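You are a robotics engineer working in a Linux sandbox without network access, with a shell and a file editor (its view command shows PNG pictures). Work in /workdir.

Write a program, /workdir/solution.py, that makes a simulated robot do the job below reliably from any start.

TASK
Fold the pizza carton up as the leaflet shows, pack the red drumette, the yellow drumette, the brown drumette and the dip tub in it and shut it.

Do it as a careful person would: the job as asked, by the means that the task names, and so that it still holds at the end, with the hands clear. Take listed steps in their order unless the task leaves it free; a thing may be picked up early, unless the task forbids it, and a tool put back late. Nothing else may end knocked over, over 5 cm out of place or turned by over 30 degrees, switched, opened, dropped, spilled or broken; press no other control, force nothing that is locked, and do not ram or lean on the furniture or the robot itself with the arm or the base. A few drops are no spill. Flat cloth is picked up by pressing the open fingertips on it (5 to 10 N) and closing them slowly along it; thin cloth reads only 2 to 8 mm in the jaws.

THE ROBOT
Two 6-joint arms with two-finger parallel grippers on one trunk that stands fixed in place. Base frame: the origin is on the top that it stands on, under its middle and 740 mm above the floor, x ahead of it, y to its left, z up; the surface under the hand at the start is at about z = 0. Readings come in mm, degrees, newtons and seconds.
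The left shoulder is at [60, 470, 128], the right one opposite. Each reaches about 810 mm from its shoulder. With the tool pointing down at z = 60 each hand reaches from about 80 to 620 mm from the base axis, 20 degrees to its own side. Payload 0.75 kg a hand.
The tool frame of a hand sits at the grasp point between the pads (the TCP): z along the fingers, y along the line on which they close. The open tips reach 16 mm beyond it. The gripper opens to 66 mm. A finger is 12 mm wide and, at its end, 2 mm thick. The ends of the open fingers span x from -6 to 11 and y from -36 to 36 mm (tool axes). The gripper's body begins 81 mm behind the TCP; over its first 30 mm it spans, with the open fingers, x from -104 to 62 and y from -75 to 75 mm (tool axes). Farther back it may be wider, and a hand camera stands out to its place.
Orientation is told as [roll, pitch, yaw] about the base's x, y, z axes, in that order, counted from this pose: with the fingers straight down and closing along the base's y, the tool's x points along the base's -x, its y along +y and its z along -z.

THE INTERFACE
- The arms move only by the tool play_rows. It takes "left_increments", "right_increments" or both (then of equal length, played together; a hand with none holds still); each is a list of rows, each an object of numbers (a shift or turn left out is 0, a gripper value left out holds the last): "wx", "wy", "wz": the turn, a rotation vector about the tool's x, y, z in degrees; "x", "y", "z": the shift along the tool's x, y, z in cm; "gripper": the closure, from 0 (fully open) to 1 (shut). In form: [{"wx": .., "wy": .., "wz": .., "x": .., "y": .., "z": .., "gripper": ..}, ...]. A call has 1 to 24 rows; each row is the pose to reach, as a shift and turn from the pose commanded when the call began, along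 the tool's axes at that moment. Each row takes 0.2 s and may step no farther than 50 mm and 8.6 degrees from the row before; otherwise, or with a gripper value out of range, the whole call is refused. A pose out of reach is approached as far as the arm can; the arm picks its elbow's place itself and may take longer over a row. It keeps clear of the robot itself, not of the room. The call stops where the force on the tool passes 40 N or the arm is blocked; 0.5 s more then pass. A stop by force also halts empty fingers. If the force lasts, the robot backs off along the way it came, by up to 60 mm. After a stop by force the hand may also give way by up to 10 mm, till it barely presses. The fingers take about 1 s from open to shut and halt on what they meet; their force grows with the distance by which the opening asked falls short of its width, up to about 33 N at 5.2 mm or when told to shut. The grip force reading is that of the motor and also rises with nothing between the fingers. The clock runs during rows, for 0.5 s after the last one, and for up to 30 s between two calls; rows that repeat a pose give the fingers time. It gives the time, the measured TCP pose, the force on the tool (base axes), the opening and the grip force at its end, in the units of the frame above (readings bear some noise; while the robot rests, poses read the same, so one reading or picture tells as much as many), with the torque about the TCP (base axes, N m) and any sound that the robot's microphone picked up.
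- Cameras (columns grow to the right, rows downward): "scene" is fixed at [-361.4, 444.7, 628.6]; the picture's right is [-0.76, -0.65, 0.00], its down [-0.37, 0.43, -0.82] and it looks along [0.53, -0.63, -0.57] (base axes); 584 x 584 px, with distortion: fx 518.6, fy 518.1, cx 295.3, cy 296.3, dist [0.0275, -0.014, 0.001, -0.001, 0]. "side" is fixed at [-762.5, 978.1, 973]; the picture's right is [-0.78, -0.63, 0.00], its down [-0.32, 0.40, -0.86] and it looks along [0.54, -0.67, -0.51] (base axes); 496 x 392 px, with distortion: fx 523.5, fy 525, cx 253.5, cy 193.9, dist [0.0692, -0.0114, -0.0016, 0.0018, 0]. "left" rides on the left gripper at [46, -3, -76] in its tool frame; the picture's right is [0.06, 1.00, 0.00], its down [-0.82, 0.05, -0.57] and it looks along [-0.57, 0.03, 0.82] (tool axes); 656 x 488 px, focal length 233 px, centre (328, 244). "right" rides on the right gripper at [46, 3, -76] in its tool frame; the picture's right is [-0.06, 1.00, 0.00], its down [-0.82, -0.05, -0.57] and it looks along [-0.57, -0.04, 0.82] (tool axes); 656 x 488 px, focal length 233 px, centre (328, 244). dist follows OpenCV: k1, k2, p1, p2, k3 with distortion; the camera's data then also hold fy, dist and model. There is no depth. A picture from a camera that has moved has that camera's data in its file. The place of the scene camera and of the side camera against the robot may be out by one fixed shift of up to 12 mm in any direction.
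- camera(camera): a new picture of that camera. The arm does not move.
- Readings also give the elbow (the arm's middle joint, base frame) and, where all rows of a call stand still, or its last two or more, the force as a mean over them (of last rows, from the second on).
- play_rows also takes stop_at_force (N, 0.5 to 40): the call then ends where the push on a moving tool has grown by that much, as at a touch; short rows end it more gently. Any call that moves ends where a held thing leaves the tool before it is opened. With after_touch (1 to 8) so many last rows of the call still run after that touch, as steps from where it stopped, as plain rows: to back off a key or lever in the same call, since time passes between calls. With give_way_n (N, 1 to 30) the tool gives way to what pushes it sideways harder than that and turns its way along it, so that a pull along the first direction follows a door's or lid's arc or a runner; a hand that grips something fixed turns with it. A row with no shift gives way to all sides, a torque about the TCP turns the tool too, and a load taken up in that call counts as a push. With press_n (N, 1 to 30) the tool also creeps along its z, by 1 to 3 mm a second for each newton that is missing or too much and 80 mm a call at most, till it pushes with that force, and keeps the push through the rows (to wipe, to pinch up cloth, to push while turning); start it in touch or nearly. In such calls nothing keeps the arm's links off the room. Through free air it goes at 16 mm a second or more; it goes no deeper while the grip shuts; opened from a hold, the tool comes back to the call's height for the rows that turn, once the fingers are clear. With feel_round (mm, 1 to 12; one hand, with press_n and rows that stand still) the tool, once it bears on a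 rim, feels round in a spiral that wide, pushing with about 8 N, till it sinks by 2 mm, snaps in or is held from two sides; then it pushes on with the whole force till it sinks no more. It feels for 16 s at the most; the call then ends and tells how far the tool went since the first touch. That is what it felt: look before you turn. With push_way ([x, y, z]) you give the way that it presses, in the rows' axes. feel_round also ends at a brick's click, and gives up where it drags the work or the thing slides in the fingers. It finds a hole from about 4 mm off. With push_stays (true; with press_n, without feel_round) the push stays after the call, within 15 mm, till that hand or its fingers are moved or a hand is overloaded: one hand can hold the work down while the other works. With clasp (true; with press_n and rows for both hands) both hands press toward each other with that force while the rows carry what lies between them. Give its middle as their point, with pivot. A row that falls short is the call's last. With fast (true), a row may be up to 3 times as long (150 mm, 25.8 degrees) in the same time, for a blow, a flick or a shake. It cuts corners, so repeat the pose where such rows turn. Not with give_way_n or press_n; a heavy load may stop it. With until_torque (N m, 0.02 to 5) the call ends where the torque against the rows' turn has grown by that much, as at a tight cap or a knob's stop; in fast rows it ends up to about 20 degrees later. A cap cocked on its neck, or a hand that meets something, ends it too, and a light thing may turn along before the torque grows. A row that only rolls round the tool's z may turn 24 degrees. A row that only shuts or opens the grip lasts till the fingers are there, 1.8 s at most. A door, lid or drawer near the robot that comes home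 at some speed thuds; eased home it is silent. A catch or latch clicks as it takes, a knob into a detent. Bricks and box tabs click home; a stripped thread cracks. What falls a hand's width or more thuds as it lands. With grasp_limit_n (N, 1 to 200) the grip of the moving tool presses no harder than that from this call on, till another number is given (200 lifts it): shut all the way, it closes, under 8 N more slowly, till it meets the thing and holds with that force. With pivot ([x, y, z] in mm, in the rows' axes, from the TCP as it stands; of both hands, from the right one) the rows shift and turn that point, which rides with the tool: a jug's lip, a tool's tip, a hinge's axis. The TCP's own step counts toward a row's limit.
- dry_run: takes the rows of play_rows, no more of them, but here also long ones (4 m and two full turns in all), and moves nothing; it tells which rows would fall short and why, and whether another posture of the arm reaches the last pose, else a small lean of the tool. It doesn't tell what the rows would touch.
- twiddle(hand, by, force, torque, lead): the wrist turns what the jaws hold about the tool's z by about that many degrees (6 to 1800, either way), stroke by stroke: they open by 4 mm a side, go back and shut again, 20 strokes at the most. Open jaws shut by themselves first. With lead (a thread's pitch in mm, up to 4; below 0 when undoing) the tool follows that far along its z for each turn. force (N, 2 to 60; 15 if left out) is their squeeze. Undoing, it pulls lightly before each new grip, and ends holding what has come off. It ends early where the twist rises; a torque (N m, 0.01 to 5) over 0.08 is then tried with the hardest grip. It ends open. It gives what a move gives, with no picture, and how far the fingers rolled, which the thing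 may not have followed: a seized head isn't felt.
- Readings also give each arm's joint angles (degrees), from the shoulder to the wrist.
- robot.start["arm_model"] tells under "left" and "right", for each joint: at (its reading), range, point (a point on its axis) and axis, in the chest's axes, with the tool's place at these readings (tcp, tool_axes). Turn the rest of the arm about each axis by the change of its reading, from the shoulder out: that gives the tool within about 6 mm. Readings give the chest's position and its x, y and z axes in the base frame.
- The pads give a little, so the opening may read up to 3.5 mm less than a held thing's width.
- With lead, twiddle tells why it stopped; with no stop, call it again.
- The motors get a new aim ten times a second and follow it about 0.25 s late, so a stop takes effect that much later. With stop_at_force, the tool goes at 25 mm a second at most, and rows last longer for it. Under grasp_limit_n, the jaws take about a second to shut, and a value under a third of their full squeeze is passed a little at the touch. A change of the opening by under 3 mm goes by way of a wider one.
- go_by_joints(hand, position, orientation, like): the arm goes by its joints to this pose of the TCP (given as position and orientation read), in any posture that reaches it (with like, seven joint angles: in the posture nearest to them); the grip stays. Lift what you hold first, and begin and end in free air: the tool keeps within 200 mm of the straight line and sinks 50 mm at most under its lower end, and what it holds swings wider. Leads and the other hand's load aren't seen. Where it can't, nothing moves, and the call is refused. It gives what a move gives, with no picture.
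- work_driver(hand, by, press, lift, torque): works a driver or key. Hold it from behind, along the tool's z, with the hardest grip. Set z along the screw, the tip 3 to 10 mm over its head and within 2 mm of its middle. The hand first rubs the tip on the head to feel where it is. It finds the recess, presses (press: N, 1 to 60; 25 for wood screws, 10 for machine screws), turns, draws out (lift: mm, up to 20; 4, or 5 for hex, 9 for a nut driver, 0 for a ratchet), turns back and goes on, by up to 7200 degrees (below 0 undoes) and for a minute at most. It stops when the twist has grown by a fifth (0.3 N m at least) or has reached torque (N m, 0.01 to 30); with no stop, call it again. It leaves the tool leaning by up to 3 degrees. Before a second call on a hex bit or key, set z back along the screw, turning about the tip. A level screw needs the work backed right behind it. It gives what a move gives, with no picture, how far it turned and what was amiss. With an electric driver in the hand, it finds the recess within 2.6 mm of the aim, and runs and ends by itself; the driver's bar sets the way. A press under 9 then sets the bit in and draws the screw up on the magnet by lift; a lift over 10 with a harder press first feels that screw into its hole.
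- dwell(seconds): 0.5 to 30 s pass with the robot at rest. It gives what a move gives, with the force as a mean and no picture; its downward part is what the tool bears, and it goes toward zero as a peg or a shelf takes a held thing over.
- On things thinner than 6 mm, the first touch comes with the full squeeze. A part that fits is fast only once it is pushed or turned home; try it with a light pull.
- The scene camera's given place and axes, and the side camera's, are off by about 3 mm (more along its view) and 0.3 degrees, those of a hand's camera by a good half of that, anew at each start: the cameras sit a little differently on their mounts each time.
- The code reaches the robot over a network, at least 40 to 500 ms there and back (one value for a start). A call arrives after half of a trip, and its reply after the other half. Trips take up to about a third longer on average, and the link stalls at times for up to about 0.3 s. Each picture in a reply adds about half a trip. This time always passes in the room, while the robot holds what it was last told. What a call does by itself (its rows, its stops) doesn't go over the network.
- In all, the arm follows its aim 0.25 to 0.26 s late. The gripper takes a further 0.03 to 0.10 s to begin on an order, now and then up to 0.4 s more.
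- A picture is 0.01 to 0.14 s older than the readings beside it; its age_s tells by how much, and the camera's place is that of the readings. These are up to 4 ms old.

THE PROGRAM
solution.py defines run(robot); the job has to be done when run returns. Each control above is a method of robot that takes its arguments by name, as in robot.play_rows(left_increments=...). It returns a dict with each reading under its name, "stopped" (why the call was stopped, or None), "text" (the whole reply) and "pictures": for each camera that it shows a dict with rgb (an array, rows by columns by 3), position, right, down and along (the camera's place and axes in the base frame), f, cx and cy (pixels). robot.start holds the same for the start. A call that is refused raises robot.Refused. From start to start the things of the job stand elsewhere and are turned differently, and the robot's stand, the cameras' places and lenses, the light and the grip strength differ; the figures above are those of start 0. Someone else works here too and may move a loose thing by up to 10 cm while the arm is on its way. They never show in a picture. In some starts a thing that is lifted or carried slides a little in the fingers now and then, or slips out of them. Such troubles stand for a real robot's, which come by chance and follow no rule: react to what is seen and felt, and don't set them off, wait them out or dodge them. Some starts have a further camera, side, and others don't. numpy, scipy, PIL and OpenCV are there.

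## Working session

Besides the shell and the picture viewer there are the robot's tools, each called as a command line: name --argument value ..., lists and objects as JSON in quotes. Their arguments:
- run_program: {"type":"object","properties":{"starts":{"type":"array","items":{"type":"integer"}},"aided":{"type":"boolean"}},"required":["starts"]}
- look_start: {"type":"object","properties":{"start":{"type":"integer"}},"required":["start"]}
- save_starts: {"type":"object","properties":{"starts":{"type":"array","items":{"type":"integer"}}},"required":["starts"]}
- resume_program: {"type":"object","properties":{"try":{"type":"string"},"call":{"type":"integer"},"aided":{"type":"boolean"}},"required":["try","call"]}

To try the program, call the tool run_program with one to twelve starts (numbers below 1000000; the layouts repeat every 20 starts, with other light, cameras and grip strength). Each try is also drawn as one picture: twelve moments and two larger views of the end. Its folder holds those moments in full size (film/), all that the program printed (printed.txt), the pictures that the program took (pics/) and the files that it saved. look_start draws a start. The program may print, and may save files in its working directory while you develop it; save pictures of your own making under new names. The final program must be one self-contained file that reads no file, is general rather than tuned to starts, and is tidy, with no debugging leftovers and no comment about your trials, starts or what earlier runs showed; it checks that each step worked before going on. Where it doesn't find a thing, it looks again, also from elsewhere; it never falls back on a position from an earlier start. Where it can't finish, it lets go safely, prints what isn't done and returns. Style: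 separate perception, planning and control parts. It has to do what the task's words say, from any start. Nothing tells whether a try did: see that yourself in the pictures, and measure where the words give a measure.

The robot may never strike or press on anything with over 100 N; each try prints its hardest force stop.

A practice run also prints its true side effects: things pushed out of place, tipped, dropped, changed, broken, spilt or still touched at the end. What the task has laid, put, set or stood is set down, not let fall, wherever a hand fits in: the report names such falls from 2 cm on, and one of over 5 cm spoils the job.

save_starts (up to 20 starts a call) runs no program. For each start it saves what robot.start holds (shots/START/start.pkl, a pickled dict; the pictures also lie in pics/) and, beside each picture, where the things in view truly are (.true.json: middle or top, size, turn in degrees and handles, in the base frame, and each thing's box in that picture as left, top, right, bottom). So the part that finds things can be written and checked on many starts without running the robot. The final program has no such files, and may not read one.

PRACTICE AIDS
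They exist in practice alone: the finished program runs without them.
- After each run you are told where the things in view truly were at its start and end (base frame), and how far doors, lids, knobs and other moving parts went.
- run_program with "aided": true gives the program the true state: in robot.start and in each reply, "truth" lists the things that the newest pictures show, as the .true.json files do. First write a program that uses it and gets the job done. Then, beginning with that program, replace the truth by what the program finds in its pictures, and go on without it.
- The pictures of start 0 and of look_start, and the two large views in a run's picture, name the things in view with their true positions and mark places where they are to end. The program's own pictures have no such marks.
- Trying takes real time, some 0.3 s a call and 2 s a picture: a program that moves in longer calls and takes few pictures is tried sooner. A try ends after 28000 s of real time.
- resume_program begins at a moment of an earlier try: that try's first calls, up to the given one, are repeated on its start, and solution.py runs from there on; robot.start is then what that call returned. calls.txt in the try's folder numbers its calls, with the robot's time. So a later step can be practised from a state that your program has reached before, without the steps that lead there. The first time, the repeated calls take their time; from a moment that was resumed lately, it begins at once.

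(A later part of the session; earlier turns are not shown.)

```bash
cd /workdir; ls runs/093_start63 | head -30
```

```text
run 086 (12 starts, 54 min; programs run in THIS sandbox, 3GB RAM -> 5 OOM-killed): 45,49 whole job OK; roll l[1,1]LS failed in 42,48,50; 47 alias 45mm+leaflet wrong; 46 tight
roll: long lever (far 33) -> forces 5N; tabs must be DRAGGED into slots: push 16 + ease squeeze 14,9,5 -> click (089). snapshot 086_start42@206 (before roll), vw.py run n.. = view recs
calls.txt
film
film.png
log.txt
pics
printed.txt
rec_0005.pkl
rec_0007.pkl
rec_0009.pkl
rec_0013.pkl
rec_0015.pkl
rec_0017.pkl
rec_0024.pkl
rec_0026.pkl
rec_0028.pkl
rec_0035.pkl
rec_0039.pkl
rec_0048.pkl
rec_0050.pkl
rec_0065.pkl
rec_0067.pkl
rec_0082.pkl
rec_0084.pkl
rec_0094.pkl
rec_0096.pkl
rec_0106.pkl
rec_0108.pkl
rec_0115.pkl
rec_0117.pkl
rec_0130.pkl
```

```bash
cd /workdir; cat p/n_skills.py
```

```text
# ======================================================================================
# Control: getting about, and moving the carton
# ======================================================================================

PARKING = {"left": pose((210, 330, 270), pointing(-40)), "right": pose((230, -620, 330), pointing(-40))}


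class Worker:
    """The two arms and the eyes in their room."""

    def __init__(self, arms, eyes, planner):
        self.arms, self.eyes, self.planner, self.room, self.estimate = arms, eyes, planner, planner.room, arms.estimate
        self.parked = dict.fromkeys(HANDS, False)

    @property
    def angles(self):
        return self.estimate.angles()

    def move(self, hand, steps, **options):
        self.arms.move({hand: steps}, **options)

    def placed(self, steps):
        """Steps in the carton's frame, as steps in the room."""
        return [step._replace(pose=self.estimate.carton @ step.pose) for step in steps]

    def card(self):
        return apply(self.estimate.carton, carton_points(self.angles))

    def reach(self, hand, tool, opening=None, carrying=False):
        """Takes a hand through free air to a pose."""
        other, card = OTHER[hand], self.card()
        middles, radii = arm_balls(other, self.arms.goal(other), self.arms.arm[other].q)
        balls = np.vstack([middles, card]), np.r_[radii + 10, np.full(len(card), 4.0)]
        goal = self.estimate.joints(hand, tool)
        if joint_margin(goal) < 1:
            raise Trouble(f"the {hand} hand can't reach")
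        route = self.room.route(hand, self.arms.arm[hand].q, goal, balls)
        self.parked[hand] = False
        self.arms.follow(hand, route, opening, carrying)

    def park(self, hand):
        if not self.parked[hand]:
            self.reach(hand, PARKING[hand])
            self.parked[hand] = True

    def go_to_see(self, hand, points, yaws=range(-90, 91, 30)):
        """Brings a hand's camera to where it sees these points. Tells if it got there."""
        with contextlib.suppress(Trouble):
            tool = viewpoint(self.room, hand, self.estimate.mount[hand], points, self.card(), yaws)
            self.park(OTHER[hand])
            self.reach(hand, tool, FULL_OPENING)
            return True
        return False

    def within_reach(self, hand, tool):
        """The pose, drawn towards the shoulder as far as the arm needs it."""
        home = SHOULDER[hand] - apply(tool, -HAND_LENGTH * Z)
        poses = (shifted(tool, back * home / norm(home)) for back in (0, 6, 12, 24, 48, -12, -24))
        return next((tool for tool in poses if joint_margin(self.estimate.joints(hand, tool)) > 2), self.arms.goal(hand))

    def rise(self, hand, height=70.0):
        self.move(hand, [Step(push=0), Step(self.within_reach(hand, shifted(self.arms.goal(hand), height * Z)))])

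    def free_hands(self):
        for hand in HANDS:
            if apply(self.arms.goal(hand), FINGERTIP)[2] < 70:
                wider = min(FULL_OPENING, max(self.arms.reading(hand, "opening") + 12, 26))
                back = self.within_reach(hand, self.arms.goal(hand) @ pose(-25 * Z))
                self.move(hand, [Step(opening=wider, push=0), Step(), Step(back, speed=8)])
                self.rise(hand, 55)

    def rest_on(self, hand, down, force, spread=12, level=CARD):
        """Puts the fingertips down and presses."""
        self.arms.arm[hand].bearing = 0
        self.arms.land(hand, [Step(shifted(down, 40 * Z), spread), Step(shifted(down, 9 * Z)), Step(down, speed=3)], level)
        self.move(hand, [Step(down, push=0.6 * force)])
        self.arms.bear(hand, force)

    def approach(self, option, opening):
        """Goes to an option's first pose and has a close look. Tells the option's poses as they are then."""
        self.reach(option.hand, option.tools(self.estimate.carton)[0], opening)
        self.eyes.check(option.hand)
        return option.tools(self.estimate.carton)

    def take_hold(self, hold):
        """Grips a standing wall."""
        above, down, *_ = self.approach(hold, 34)
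        self.move(hold.hand, [Step(above), Step(down, speed=12), Step(opening=0), Step()], grasp_limit_n=200)

    def let_go(self, hand):
        back = self.within_reach(hand, self.arms.goal(hand) @ pose(-52 * Z))
        self.move(hand, [Step(opening=26, push=0), Step(back, speed=15)])

    def slide(self, places, hold):
        """Moves the carton over the table, through these places."""
        hand = hold.hand
        self.park(OTHER[hand])
        if hold.how == "rest":
            self.rest_on(hand, self.approach(hold, 12)[1], 15)
        else:
            self.take_hold(hold)
        amiss = self.estimate.place - places[0]
        amiss[2] = wrap(amiss[2])
        places = places + amiss * Z * (hold.how == "rest")
        amiss[2] *= hold.how != "rest"
        tools = hold.tools(flat_pose(places + np.linspace(amiss, 0, len(places))))[1:, 1]
        if hold.how == "rest":
            self.arms.drag(hand, tools, 16)
            self.rise(hand)
        else:
            self.move(hand, [Step(tool, speed=14, spin=4) for tool in tools] + [Step()])
            self.let_go(hand)
        self.eyes.expect(places[-1], 6, 5 if hold.how == "rest" else 3)
        self.eyes.check(hand)

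    def prepare(self, need_at, outlook):
        """Brings the carton to where a step can be done, and tells how."""
        for moves in range(10):
            ahead = outlook if moves < 5 else outlook // HOPELESS * HOPELESS
            plan = self.planner.plan(need_at(self.angles), self.estimate.place, self.angles, ahead)
            if plan is None:
                raise Trouble("there is no room for it")
            if len(plan.way) == 1:
                self.park(OTHER[plan.option.hand] if plan.helper is None else plan.option.hand)
                return plan
            self.slide(*self.planner.leg(plan.way, carton_points(self.angles), slide_holds(self.angles)))
        raise Trouble("the carton doesn't come to where it is needed")


# ======================================================================================
# Control: folding
# ======================================================================================


class Folder(Worker):
    """Folds the carton's panels."""

    creased = frozenset()  # a panel that was felt to bend; the cameras can hardly tell a slight bend from none
    presses = 0  # how often the wall top was pressed down

    def _meet_flat_edge(self, hand, pinch, width, opening):
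        """Sets one fingertip on the card and the other against its edge, just off the table."""
        arms, arm, roll = self.arms, self.arms.arm[hand], -2.9

        def outer_height():
            return apply(arms.tool(hand), FINGERTIP - pinch.flip * arms.reading(hand, "opening") / 2 * Y)[2]

        arm.bearing = -pinch.flip
        arms.land(hand, [Step(pinch.outer(-5, arm.opening, width + 8, 12)), Step(pinch.outer(-5, opening, width + 8, 7), opening),
                         Step(pinch.outer(-5, opening, width + 8), speed=3)], 0.0)
        self.move(hand, [Step(pinch.outer(-5, opening, width - 5), push=6, speed=3)])
        table, arm.bearing = outer_height(), pinch.flip
        for _ in range(4):
            self.move(hand, [Step(pinch.inner(roll, opening, width - opening - 5), push=max(arm.push, 18), spin=1), Step()])
            arms.bear(hand, 26)
            hover = outer_height() - table
            if 0.12 < hover < 0.7:
                break
            roll += 0.7 if hover <= 0.12 else -np.degrees((hover - 0.35) / opening)
        return roll, width - opening - 5

    def _meet_raised_edge(self, hand, pinch, width, angle, force):
        """Sets one fingertip into the crease, with the panel's edge next to the other finger."""
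        arm, roll, x = self.arms.arm[hand], -1.5, -4.0
        opening = min(arm.opening - 3.5, width * (cos(angle) - 0.13 * sin(angle)) - x + 5)
        arm.bearing = pinch.flip
        self.arms.land(hand, [Step(pinch.inner(roll, arm.opening, x - 2, 14)), Step(pinch.inner(roll, opening, x, 9), opening),
                              Step(pinch.inner(roll, opening, x), speed=3)], CARD)
        self.move(hand, [Step(pinch.inner(roll, opening, x), push=0.55 * force)])
        self.arms.bear(hand, force)
        return roll, x

    def _roll_up(self, hand, pinch, roll, x, top, force):
        """Squeezes the panel's edge and rolls about the inner fingertip, then lets the panel go. Tells for what share
        of the roll the edge stayed on the finger."""
        arms = self.arms
        self.move(hand, [Step(pinch.inner(roll, arms.arm[hand].opening - 3, x), 0), Step()], grasp_limit_n=13)
        opening, rolls = arms.reading(hand, "opening"), np.linspace(roll, top, int(np.ceil(top / 12)) + 1)[1:]
        share = 0.0
        for roll in rolls if opening > 12 else []:
            x -= 8 / len(rolls)
            self.move(hand, [Step(pinch.inner(roll, opening, x), push=arms.push_for(hand, force), spin=4)])
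            before, opening = opening, arms.reading(hand, "opening")
            if opening < before - 10:
                break
            share = roll / top
        self.move(hand, [Step(push=0.4 * arms.arm[hand].push), Step(pinch.inner(roll, opening + 4, x, 6), opening + 4, 0),
                         Step(pinch.inner(roll, 66, x, 14), 66, speed=6),
                         Step(pinch.inner(0, 66, x + 10, 75))])
        return share

    def _fold_over(self, hand, pinch, x, top):
        """Shuts the fingers on a panel that stands half up and folds it over, so that it springs back less."""
        start = self.arms.arm[hand].opening
        shut = [Step(pinch.inner(-3, opening, x * opening / start, CARD + max(0, 18 - opening) * 0.8), opening - 3,
                     self.arms.arm[hand].push * (opening > 16)) for opening in np.linspace(start, 4, int(start / 5))[1:]]
        self.move(hand, shut + [Step(opening=0), Step()], grasp_limit_n=200)
        arc = [Step(astride(pinch.frame, pinch.flip, angle, 14)) for angle in np.linspace(90, top, 10)]
        self.move(hand, arc + [Step()])
        self.move(hand, arc[::-1] + [Step(opening=26), Step(astride(pinch.frame, pinch.flip, 88, 85))])

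    def _press_over(self, hand, pinch):
        """One fingertip pins the lid; the other lays a standing wing flat and lets it come back."""
        def step(x, z, pin=(-40, CARD), **how):
            outer, inner = np.array([x, 0, z]), np.array([pin[0], 0, pin[1]])
            return Step(pinch.frame @ between_tips(outer, inner, -pinch.flip, -Z), min(66, norm(outer - inner)), **how)

        self.arms.arm[hand].bearing = pinch.flip
        ready = step(26, 7, speed=3)
        self.arms.land(hand, [ready._replace(pose=shifted(ready.pose, 9 * Z), speed=20), ready], CARD)
        self.arms.bear(hand, 22)
        for tip in ((20, 20), (8, 27), (-5, 29), (-15, 26), (-22, 20), (-26, 13)):
            self.move(hand, [step(*tip, push=self.arms.push_for(hand, 26), spin=4)], grasp_limit_n=200)
        self.move(hand, [step(-26, 9, (-46, 5)), step(-25, 6, (-52, 7)), Step(), Step()])
        self.move(hand, [step(-26, 13, (-52, 12), push=0), step(-14, 30, (-52, 25)), step(8, 38, (-52, 35)), step(8, 90, (-52, 90))])

    def raise_panel(self, name, plan):
        """One stroke that leaves a panel higher than it was: the first ones lift its edge, the last folds it over."""
        hand, (flip, along), width = plan.option.hand, plan.option.how, PANEL_WIDTH[name]
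        self.approach(plan.option, 66 if self.angles[name] > 60 else min(66, width + 18))
        pinch = Pinch(self.estimate.carton @ crease_frame(name, self.angles, along), flip)
        angle, share = max(self.angles[name], 9.0 * (name in self.creased)), 1.0
        if angle > 60:
            self._press_over(hand, pinch)
            folded, drift = 165, 2
        elif angle < 4:
            share = self._roll_up(hand, pinch, *self._meet_flat_edge(hand, pinch, width, width + 6), 23, 26)
            folded, drift = 29 * share, 20 * share
        elif angle < 32 or name == "flap":
            force = 24 if angle < 15 else 18
            share = self._roll_up(hand, pinch, *self._meet_raised_edge(hand, pinch, width, angle, force), 45, force)
            folded, drift = max((angle + 51) * share, (angle / 0.62 + 12) * (share > 0 or angle > 15)), 12 * share
        else:
            self._fold_over(hand, pinch, self._meet_raised_edge(hand, pinch, width, angle, 14)[1], 143)
            folded, drift = 135, 3
        self.creased = {name} if share > 0.9 else set()
        self.eyes.expect(self.estimate.place - drift * pinch.frame[:3, 0], 8, 2, {name: springs_back_to(folded)})
        self.eyes.check(hand)

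    def _hold(self, hold, upright=False, force=7):
        """Grips a wall and holds it down. Tells what angle the wall will go back to."""
        self.take_hold(hold)
        rest = self.angles[hold.how]
        self.move(hold.hand, [Step(hold.tools(self.estimate.carton)[-1], push=force, speed=5, spin=3)])
        self.eyes.expect(self.estimate.place, 2, 1, {hold.how: 88 if upright else min(rest + 8, 90)} if rest < 84 else {})
        return {hold.how: rest} if rest < 84 else {}

    def fold_ear(self, name, plan):
        """One hand holds the carton while the other sweeps the ear round, well past square."""
        hand = plan.option.hand
        let_go = self._hold(plan.helper)
        self.approach(plan.option, 0)
        tools = leaning_home(hand, ear_arc(name, self.angles), *plan.option.how).tools(self.estimate.carton)
        self.move(hand, [Step(tool, speed=14) for tool in tools])
        self.let_go(OTHER[hand])
        self.eyes.expect(self.estimate.place, 3, 2, {name: 88 if "back" in name else 72, **let_go})
        self.eyes.check(hand)

    def lift_front(self, _, plan):
        """One hand holds the carton and tips it for a moment, so that the other gets a finger under the front."""
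        hand, holder = plan.option.hand, plan.helper.hand
        let_go = self._hold(plan.helper, upright=True)
        self.approach(plan.option, 60)
        above, ready, under, *arc = self.estimate.carton @ front_lift(*plan.option.how)
        held = self.arms.goal(holder)
        leaning = plan.helper.tools(self.estimate.carton)[1]  # with the side upright, the front wall would jam under its ear
        self.arms.move({hand: [Step(above), Step(ready, speed=10)], holder: [Step(shifted(held, 28 * Z), push=0, speed=8)]})
        self.move(hand, [Step(under, speed=7), Step()])
        self.move(holder, [Step(shifted(held, 14 * Z), speed=8), Step(opening=12), Step(leaning, speed=8, spin=4),
                           Step(opening=0), Step(push=12)])
        self.move(hand, [Step(tool, speed=10) for tool in arc])
        self.rise(hand, 50)
        self.let_go(holder)
        self.eyes.expect(self.estimate.place, 6, 3, {"front wall": 46, "wall top": 30, **let_go})
        self.eyes.check(hand)

    def _roll_over(self, hand, how):
        """Rolls the inner wall over and squeezes it. As the squeeze eases, the fingers drag its tabs into their slots."""
        steps = self.placed(front_roll(self.angles, *how))
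        self.arms.arm[hand].bearing = how[0]
        self.move(hand, steps[:7] + [Step()])
        self.move(hand, [step._replace(push=5) for step in steps[7:13]] + [step._replace(speed=4) for step in steps[13:]])
        self.move(hand, [Step(self.estimate.carton @ front_grip(*how, 11), 8, speed=3), Step(opening=0), Step(), Step()], grasp_limit_n=200)
        self.arms.arm[hand].bearing = 0
        for squeeze in (18, 10, 7, 4):
            self.move(hand, [Step(push=16), Step(), Step()], grasp_limit_n=squeeze)
        self.move(hand, [Step(opening=20), Step(push=0)])

    def roll_front(self, _, plan):
        """One hand holds a side upright while the other rolls the inner wall over the ears."""
        hand, how = plan.option.hand, plan.option.how
        let_go = self._hold(plan.helper, upright=True, force=14)
        self.approach(plan.option, 63)
        before = {panel: self.angles[panel] for panel in LOCKED} | let_go
        self._roll_over(hand, how)
        self.let_go(hand)
        self.let_go(OTHER[hand])
        rolled = {**dict.fromkeys(LOCKED, 90), "wall top": 80, "inner wall": 99}
        sprung = {**before, "wall top": 40, "inner wall": 58}
        self.eyes.locked = self.arms.clicks > 0
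        self.eyes.expect(self.estimate.place, 4, 2, rolled, [] if self.eyes.locked else [sprung, before])
        self.eyes.check(hand)

    def press_front(self, _, plan):
        """Presses on the wall top till the tabs click home."""
        hand = plan.option.hand
        above, down = self.approach(plan.option, 0)
        self.arms.arm[hand].bearing = 0
        self.move(hand, [Step(above), Step(shifted(down, 7 * Z)), Step(down, push=8, speed=3), Step()])
        self.arms.bear(hand, 29)
        self.rise(hand, 45)
        self.presses, self.eyes.locked = self.presses + 1, self.arms.clicks > 0
        self.eyes.expect(self.estimate.place, 2, 1)
        self.eyes.check(hand)

    def raise_back(self, _, plan):
        """One hand pins the bottom while the other swings the back wall up, and the lid a little farther."""
        hand = plan.option.hand
        self.rest_on(OTHER[hand], self.approach(plan.helper, 12)[1], 11)
        self.approach(plan.option, 56)
        self.move(hand, [Step(tool, speed=16) for tool in self.estimate.carton @ back_lift(self.angles, *plan.option.how)])
        self.rise(hand, 50)
        self.let_go(OTHER[hand])
        self.eyes.expect(self.estimate.place, 6, 3, {"back wall": 30})
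        self.eyes.check(hand)


# ======================================================================================
# Control: carrying things, and shutting the lid
# ======================================================================================


class Packer(Folder):
    """Moves the loose things and shuts the carton."""

    held = None  # (name, hand, the tool's pose where it was picked up)

    def pick(self, name, hand, spun, grip):
        """Comes down in stages and looks again at each, as the thing may be moved meanwhile."""
        def tool(height=0.0):
            return shifted(self.eyes.things[name] @ pose(rot=turn(Z, spun)) @ grip, height * Z)

        def is_steady():
            before = tool()
            self.eyes.spot(hand, name)
            if self.room.ease(hand, np.array([[tool(CARRY_HEIGHT), tool()]]), (name, "dish"))[0] < 0.1:
                raise Trouble(f"the {name} needs another grip")
            return norm((tool() - before)[:3, 3]) < 14 and norm(rotvec(before[:3, :3].T @ tool()[:3, :3])) < 20

        for _ in range(3):
            self.reach(hand, tool(CARRY_HEIGHT), 66 if name == TUB else 54)
            if is_steady():
                self.move(hand, [Step(tool(38), speed=12), Step()])
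                if is_steady():
                    break
                self.rise(hand, 35)
        else:
            raise Trouble(f"the {name} doesn't stay put")
        self.move(hand, [Step(tool(30), speed=9), Step(tool(), speed=9)], stop_at_force=20)
        self.move(hand, [Step(opening=0), Step(), Step()], grasp_limit_n=24)
        if self.arms.reading(hand, "opening") < 20:
            raise Trouble(f"the {name} isn't in the fingers")
        self.held = name, hand, tool()
        self.room.set(name)
        self.move(hand, [Step(tool(CARRY_HEIGHT), speed=14)], carrying=True)

    def put(self, name, hand, tool):
        wider = min(FULL_OPENING, self.arms.reading(hand, "opening") + 8)
        self.move(hand, [Step(shifted(tool, CARRY_HEIGHT * Z), speed=12), Step(shifted(tool, 10 * Z), speed=12),
                         Step(shifted(tool, -Z), speed=4), Step()], carrying=True)
        self.eyes.things[name], self.held = tool @ inv(self.held[2]) @ self.eyes.things[name], None
        self.move(hand, [Step(opening=wider), Step(), Step(shifted(tool, CARRY_HEIGHT * Z), speed=12)])
        self.eyes.spot(hand, name)

    def put_back(self):
        """What a hand still holds goes back to where it came from."""
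        if self.held and self.arms.reading(self.held[1], "opening") > 20:
            name, hand, tool = self.held
            self.reach(hand, shifted(tool, CARRY_HEIGHT * Z), carrying=True)
            self.put(name, hand, tool)
        self.held = None

    def pack(self, name, plan):
        hand = plan.option.hand
        self.pick(name, hand, *plan.option.how)
        self.reach(hand, plan.option.tools(self.estimate.carton)[0], carrying=True)
        self.eyes.check(hand)
        self.put(name, hand, plan.option.tools(self.estimate.carton)[1])

    def put_tub_aside(self, swept):
        found = tub_move(self.room, self.eyes.things[TUB], self.card(), swept)
        if found:
            (hand, spun, grip), tool = found
            self.park(OTHER[hand])
            self.pick(TUB, hand, spun, grip)
            self.reach(hand, shifted(tool, CARRY_HEIGHT * Z), carrying=True)
            self.put(TUB, hand, tool)

    def drag_dish(self, goal):
        """Slides the dish to a point, with the fingertips on its floor."""
        def dish():
            return self.eyes.things["dish"]

        _, hand, tips = dish_drags(self.room, dish(), (goal - dish()[:3, 3])[None])[0]
        if hand is None:
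            raise Trouble("no hand can move the dish")
        self.park(OTHER[hand])
        self.reach(hand, shifted(dish() @ tips, 75 * Z), 40)
        self.eyes.spot(hand, "dish")
        self.rest_on(hand, dish() @ tips, 15, 40, DISH_FLOOR)
        way = goal - dish()[:3, 3]
        self.arms.drag(hand, pose(np.linspace(0, way, int(norm(way) / 12) + 2)) @ dish() @ tips, 16)
        self.rise(hand)
        self.eyes.things.update({name: shifted(self.eyes.things[name], way) for name in ("dish", *DRUMETTES)})
        self.eyes.spot(hand, "dish", *DRUMETTES)

    def shut(self, _, plan):
        """The rear hand swings the lid over and backs the carton while the front hand tucks the flap in."""
        rear, front = plan.option.hand, plan.helper.hand
        swing, back = lid_swing(self.angles, *plan.option.how)
        rest, take, tuck, press = flap_tuck(self.angles, *plan.helper.how)
        self.approach(plan.helper, 3)
        self.arms.arm[front].bearing = -plan.helper.how[1]
        self.arms.land(front, self.placed(rest), 51.0)
        self.arms.bear(front, 16)
        self.reach(rear, self.placed(swing)[0].pose, 0)
        self.move(rear, self.placed(swing)[1:])
        self.move(front, [Step(push=0)] + self.placed(take)[:3])
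        self.eyes.expect(self.estimate.place, 3, 1, {"back wall": 88, "lid": 60})
        self.eyes.check(front)
        self.move(front, self.placed(take)[3:])
        self.move(rear, self.placed(back))
        self.move(front, self.placed(tuck))
        self.move(front, self.placed(press) + [Step(push=6), Step()])
        self.rise(front)
        self.move(rear, self.placed(back)[-2:-4:-1])
        self.eyes.expect(self.estimate.place, 4, 2, {"back wall": 88, "lid": 90, "flap": 88})
        self.eyes.check(front)
```

```bash
cd /workdir; cat p/o_job.py p/m_arms.py
```

```text
# ======================================================================================
# The job
# ======================================================================================

LOOKOUTS = [np.array([x, y, 0.0]) for y in (0, -220, 220, -440, 440) for x in (150, 380)]


class Job(Packer):
    """Takes the stages in turn, each till it is seen to be done."""

    def __init__(self, arms, eyes, room):
        super().__init__(arms, eyes, Planner(room, leaflet_stages(self.ways_to_pick)))
        self.done = []
        self.dish_way = []  # while the dish is to stand aside, its poses from there to its own place

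    def ways_to_pick(self, name):
        thing = self.eyes.things[name]
        return picks(self.room, name, thing, self.card()) or picks(self.room, name, thing)

    def search(self, what, is_found, near=()):
        """Looks with the hands, first near these points and then all over the table."""
        for spot in [*near, *LOOKOUTS]:
            for hand in sorted(HANDS, key=lambda hand: norm(SHOULDER[hand] - spot)):
                if self.go_to_see(hand, spot + _disc(70, 0)) and is_found(hand):
                    return
        raise Trouble(f"the {what} is nowhere to be seen")

    def locate(self, name, views):
        """Finds a thing in these pictures, or else in new ones from elsewhere."""
        if not self.eyes.find(name, views):
            near = [self.eyes.things[other][:3, 3] for other in (name, "dish") if other in self.eyes.things]
            self.search(name, lambda hand: self.eyes.find(name, self.eyes.look(hand, "scene")), near)

    def survey(self):
        """Finds everything, and learns the arms' errors from looks at the blank with the wrists turned."""
        eyes, things = self.eyes, ("leaflet", TUB, *DRUMETTES, "dish")
        views = eyes.views
        for name in things:
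            eyes.find(name, views)
        if not eyes.find_blank([view for view in views if view.name != "side"]):
            self.search("carton", lambda hand: eyes.find_blank(eyes.look(hand, "scene")))
        views = [view for view in views if view.name in HANDS]
        for hand in reversed(HANDS):
            for yaw in (0, -70, 70):
                if self.go_to_see(hand, self.card(), (yaw - 25, yaw, yaw + 25)) and self.sees_carton(hand):
                    views += eyes.views
            self.park(hand)
        views += eyes.look("scene")
        for name in things:
            self.locate(name, views)

    def sees_carton(self, *hands):
        try:
            self.eyes.check(*hands)
            return True
        except Trouble:
            return False

    def seen_angle(self, panel):
        """A panel's angle; if the last look left it in doubt, after a look from a better place."""
        for hand in sorted(HANDS, key=lambda hand: norm(SHOULDER[hand][:2] - self.estimate.place[:2])):
            points = apply(self.estimate.carton @ panel_frames(self.angles)[panel], np.pad(PANELS[panel]["outline"], ((0, 0), (0, 1))))
            if panel in self.eyes.unsure and self.go_to_see(hand, points):
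                self.sees_carton(hand)
        return self.angles[panel]

    def method(self, name):
        """(skill, test of its success, most tries) for a stage."""
        def reaches(angle):
            return lambda: self.seen_angle(name) > angle

        if name in BERTHS:
            return self.pack, lambda: name in self.eyes.packed, 7
        if name.endswith("ear"):
            return self.fold_ear, reaches(82 if "back" in name else 58), 4
        if name == "tabs":
            return self.press_front, lambda: self.presses > 0 and self.arms.clicks > 1, 3
        return {"side": (self.raise_panel, reaches(57), 12), "wing": (self.raise_panel, reaches(86), 14),
                "flap": (self.raise_panel, reaches(37), 10), "front wall": (self.lift_front, reaches(25), 4),
                "inner wall": (self.roll_front, reaches(75), 4), "back wall": (self.raise_back, reaches(15), 4),
                "lid": (self.shut, reaches(83), 4)}[name if "wall" in name else name.split()[-1]]

    def recover(self, touched):
        """Frees the hands and has a fresh look at the carton and at the panels and things that were handled."""
        self.put_back()
        self.free_hands()
        self.eyes.expect(self.estimate.place, 12, 5, {panel: angle for panel, angle in self.angles.items() if panel in touched})
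        if not self.sees_carton(*(hand for hand in HANDS if not self.parked[hand])):
            self.search("carton", self.sees_carton, [self.estimate.carton[:3, 3]])
        for name in self.eyes.things.keys() & touched:
            self.locate(name, self.eyes.views)

    def attempt(self, what, action, touched):
        """Tells if an action ran its course; recovers if it didn't."""
        for tries, step in enumerate([action] + [lambda: self.recover(touched)] * 3):
            try:
                step()
                return tries == 0
            except Trouble as trouble:
                print(f"{what}: {trouble}")
        raise Trouble(f"{what}: no way to go on")

    def persist(self, what, action, is_done, tries, touched):
        """Repeats an action till it is seen to have worked."""
        for _ in range(tries):
            if is_done():
                return
            self.attempt(what, action, touched)
        if not is_done():
            raise Trouble(f"{what}: no success in {tries} tries")

    def keep_tub_clear(self):
        def swept(stages):
            return np.vstack([self.planner.swept(self.done, self.estimate.place, stages),
                              *(apply(dish, dish_points())[:, :2] for dish in self.dish_way)])

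        self.eyes.find(TUB, self.eyes.views)
        for _ in range(6):
            if norm(swept(2) - self.eyes.things[TUB][:2, 3], axis=1).min() > 48:
                return
            if self.attempt("putting the tub aside", lambda: self.put_tub_aside(swept(99)), {TUB}):
                return

    def move_dish(self, goal):
        self.persist("moving the dish", lambda: self.drag_dish(goal), lambda: norm(self.eyes.things["dish"][:3, 3] - goal) < 20, 4,
                     {"dish", *DRUMETTES})

    def make_room(self):
        """Where the dish leaves too little room for the folding, it is slid aside for that time."""
        place, dish = self.estimate.place, self.eyes.things["dish"]
        if self.planner.cost([], place) > 1100:
            roomier = Planner(self.room, self.planner.groups, without_dish=True)
            shift = dish_shift(self.room, dish, self.card(), roomier.swept([], place))
            if shift is not None and roomier.cost([], place) < self.planner.cost([], place) - 400:
                self.planner, self.dish_way = roomier, list(pose(np.linspace(shift, 0, 8)) @ dish)
                self.keep_tub_clear()
                self.move_dish(self.dish_way[0][:3, 3])
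                self.planner = Planner(self.room, self.planner.groups)

    def return_dish(self):
        """Takes the carton off the dish's way home, to where the rest can be done, and slides the dish back."""
        points, way = carton_points(self.angles), self.dish_way
        self.room.set("dish", *map(dish_solid, way))
        in_the_way = self.room.lattice_gaps(LATTICE, points, tuple(set(self.room.things) - {"dish"})) < 25
        self.room.set("dish", dish_solid(way[-1]))
        self.planner.forget()
        outlook = self.planner.outlook(self.done) + 5 * HOPELESS * in_the_way
        self.room.set("dish", dish_solid(self.eyes.things["dish"]))
        self.prepare(lambda angles: Need(points, slide_holds(angles)), outlook)
        self.move_dish(way[-1][:3, 3])
        self.dish_way = []

    def work(self):
        while self.planner.pending(self.done):
            if self.angles["back wall"] < 15:
                self.keep_tub_clear()
            else:
                self.persist("returning the dish", self.return_dish, lambda: not self.dish_way, 2, {"dish"})
            stage, _ = self.planner.next_stage(self.done, self.estimate.place)
            skill, is_done, tries = self.method(stage.name)
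            outlook = self.planner.outlook([*self.done, stage])
            self.persist(stage.name, lambda: skill(stage.name, self.prepare(stage.need, outlook)), is_done, tries,
                         {stage.name, *stage.leaves})
            self.done.append(stage)

    def withdraw(self):
        """Sets down what is held and takes both hands away."""
        for step in (self.put_back, self.free_hands, *(functools.partial(self.park, hand) for hand in HANDS)):
            try:
                step()
            except Trouble as trouble:
                print(f"withdrawing: {trouble}")

    def undone(self):
        return [stage.name for group in self.planner.groups for stage in group if stage not in self.done]


def run(robot):
    estimate, room = Estimate(robot.start), Room()
    job = Job(Arms(robot, estimate), Eyes(robot, estimate, room), room)
    try:
        job.survey()
        job.make_room()
        job.work()
    except Trouble as trouble:
        print(f"Giving up. {trouble}")
    job.withdraw()
    print(f"Not done: {', '.join(job.undone())}." if job.undone() else "The carton is folded, packed and shut.")

# ======================================================================================
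# Control: the arms
# ======================================================================================


def rows_between(a, b, speed, spin):
    """How many rows it takes from one pose to another."""
    way = max(norm(b[:3, 3] - a[:3, 3]) / speed, norm(rotvec(a[:3, :3].T @ b[:3, :3])) / spin)
    return max(1, int(np.ceil(way - 1e-6)))


class Arm:
    """What an arm was last told."""

    def __init__(self, hand, reply):
        self.told = read_tool(reply, hand)
        self.q = read_joints(reply, hand)
        self.way = np.zeros(6)
        self.opening = FULL_OPENING
        self.push = 0.0
        self.bearing = 0.0  # the finger that carries the push: -1, 1, or 0 for both
        self.anchored = False


class Arms:
    """Moves the tools along true poses: allows for the arms' errors, their sag, friction and give."""

    def __init__(self, robot, estimate):
        self.robot, self.estimate, self.reply = robot, estimate, robot.start
        self.arm = {hand: Arm(hand, robot.start) for hand in HANDS}
        self.clicks = 0

    def reading(self, hand, what):
        return self.reply[f"{hand}_{what}"]

    def joints(self, hand):
        return read_joints(self.reply, hand)

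    def tool(self, hand):
        return self.estimate.tool(hand, self.joints(hand))

    def goal(self, hand):
        return self.estimate.tool(hand, self.arm[hand].q)

    def _halt(self, hands, why):
        """A move has ended early: from now on the arms count from where they are."""
        for hand in hands:
            arm = self.arm[hand]
            arm.told, arm.q, arm.push, arm.anchored = read_tool(self.reply, hand), self.joints(hand), 0.0, False
            arm.opening = max(self.reading(hand, "opening"), 0.1)
        raise Trouble(why)

    def _call(self, control, hands, **arguments):
        try:
            self.reply = getattr(self.robot, control)(**arguments)
        except self.robot.Refused as refusal:
            self._halt(hands, str(refusal))

    def _command(self, hand, tool):
        """Rows count from the pose last commanded; a move by joints makes that pose a known one."""
        angles = Rotation.from_matrix(tool[:3, :3] @ TOOL_DOWN).as_euler("xyz", degrees=True)
        self._call("go_by_joints", [hand], hand=hand, position=tool[:3, 3].tolist(), orientation=angles.tolist(),
                   like=np.insert(self.arm[hand].q, 2, 0.0).tolist())

    def anchor(self, hand):
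        arm = self.arm[hand]
        arm.way = np.zeros(6)
        arm.told = tool_pose(hand, arm.q + joint_lag(hand, arm.q, arm.way))
        self._command(hand, arm.told)
        arm.anchored = True

    def _samples(self, hand, steps):
        """(tool pose, opening, push) for each row."""
        arm, rows = self.arm[hand], []
        last = (self.goal(hand), arm.opening, arm.push)
        for step in steps:
            goal = tuple(old if new is None else new for old, new in zip(last, step))
            count = max(rows_between(last[0], goal[0], step.speed, step.spin),
                        int(np.ceil(max((goal[2] - last[2]) / 6, (last[2] - goal[2]) / 12))))
            for share in np.arange(1, count + 1) / count:
                opening = last[1] + (goal[1] - last[1]) * share if last[1] > 0 and goal[1] > 0 else goal[1]
                rows.append((blend(last[0], goal[0], share), opening, last[2] + (goal[2] - last[2]) * share))
            last = goal
        return rows

    def _aims(self, hand, samples):
        """(pose to command, opening) for each row, from what the arm was last told on."""
        arm = self.arm[hand]
        aims = [(arm.told, arm.opening)]
        for tool, opening, push in samples:
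            q = self.estimate.joints(hand, tool)
            arm.way = np.clip(arm.way + (q - arm.q) / 0.15, -1, 1)
            width = opening if opening > 0 else self.reading(hand, "opening")
            give = joint_spring(hand, q, -push * Z, FINGERTIP + arm.bearing * width / 2 * Y)
            arm.told = tool_pose(hand, q + joint_lag(hand, q, arm.way) + give)
            arm.q, arm.opening, arm.push = q, opening, push
            aims.append((arm.told, opening))
        return aims

    @staticmethod
    def _rows(aims):
        rows = []
        for (_, before), (tool, opening) in zip(aims, aims[1:]):
            change = inv(aims[0][0]) @ tool
            row = dict(zip(("wx", "wy", "wz", "x", "y", "z"), np.r_[rotvec(change[:3, :3]), change[:3, 3] / 10].tolist()))
            if abs(opening - before) > 1e-6:
                row["gripper"] = float(np.clip(1 - opening / FULL_OPENING, 0, 1))
            rows.append(row)
        return rows

    def move(self, paths, carrying=False, **options):
        """Plays {hand: steps} together."""
        samples = {hand: self._samples(hand, steps) for hand, steps in paths.items()}
        count = max(map(len, samples.values()))
        for hand, rows in samples.items():
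            rows += rows[-1:] * (count - len(rows))
            if joint_margin(self.estimate.joints(hand, np.array([row[0] for row in rows]))).min() < min(0.5, joint_margin(self.arm[hand].q) - 1):
                raise Trouble(f"the {hand} hand can't reach")
        aims = {hand: self._aims(hand, rows) for hand, rows in samples.items()}
        for i in range(count, 0, -1):
            parts = max(rows_between(rows[i - 1][0], rows[i][0], 48, 8.3) for rows in aims.values())
            for rows in aims.values():
                rows[i:i] = [(blend(rows[i - 1][0], rows[i][0], k / parts), rows[i][1]) for k in range(1, parts)]
        self._play(aims, carrying, options)

    def _play(self, aims, carrying, options):
        done, count = 0, len(next(iter(aims.values()))) - 1
        while done < count:
            rows = {f"{hand}_increments": self._rows(aims[hand][done:done + 25]) for hand in aims}
            self._call("play_rows", aims, **rows, **options)
            self.clicks += (self.reply.get("heard") or "").count("click")
            stopped = self.reply["stopped"] or next((key for key in self.reply if "out of reach" in key), None)
            if not stopped:
                done += 24
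            elif "left the tool" in stopped and not carrying:  # only card that came off the fingers
                done += int(re.search(r"row (\d+)", stopped).group(1))
                for hand in aims:
                    self._command(hand, aims[hand][done][0])
            else:
                self._halt(aims, stopped)

    def fingertip(self, hand):
        """The tip that carries the push, in the tool's frame."""
        return FINGERTIP + self.arm[hand].bearing * self.reading(hand, "opening") / 2 * Y

    def land(self, hand, steps, level):
        """Ends these steps with a light touch on a surface at this height, and learns the arm's error from it."""
        for push in (5.0, 9.0, 13.0, 17.0, 21.0, 25.0):
            self.move({hand: steps + [Step(push=push), Step()]})
            if self.reading(hand, "wrist_force")[2] > 5.5:
                return self.estimate.touch(hand, self.joints(hand), self.fingertip(hand), level)
            steps = []
        raise Trouble(f"the {hand} hand finds nothing to rest on")

    def push_for(self, hand, force):
        """The push to ask for next, so that the hand comes to press with this force."""
        return max(0.0, self.arm[hand].push + np.clip(0.6 * (force - self.reading(hand, "wrist_force")[2]), -9, 9))

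    def bear(self, hand, force):
        """Presses down where the hand rests, with about this force."""
        for _ in range(6):
            if abs(self.reading(hand, "wrist_force")[2] - force) < 3:
                return
            self.move({hand: [Step(push=self.push_for(hand, force)), Step()]})

    def drag(self, hand, tools, force):
        """Keeps pressing with about this force while the hand goes through these poses."""
        for some in np.array_split(tools, len(tools) // 3 + 1):
            self.move({hand: [Step(tool, push=self.push_for(hand, force), speed=14, spin=4) for tool in some]})

    def follow(self, hand, route, opening=None, carrying=False):
        """Goes through free air through these joint angles."""
        if not self.arm[hand].anchored:
            self.anchor(hand)
        steps, last = [], self.arm[hand].q
        for q in route:
            for count in itertools.count(1):
                tools = [self.estimate.tool(hand, between) for between in np.linspace(last, q, count + 1)]
                if all(rows_between(a, b, 38, 7.2) == 1 for a, b in zip(tools, tools[1:])):
                    break
            steps += [Step(tool, opening, speed=45, spin=8) for tool in tools[1:]]
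            last = q
        self.move({hand: steps}, carrying)
        if norm((self.tool(hand) - self.goal(hand))[:3, 3]) > 14:
            self.anchor(hand)
```

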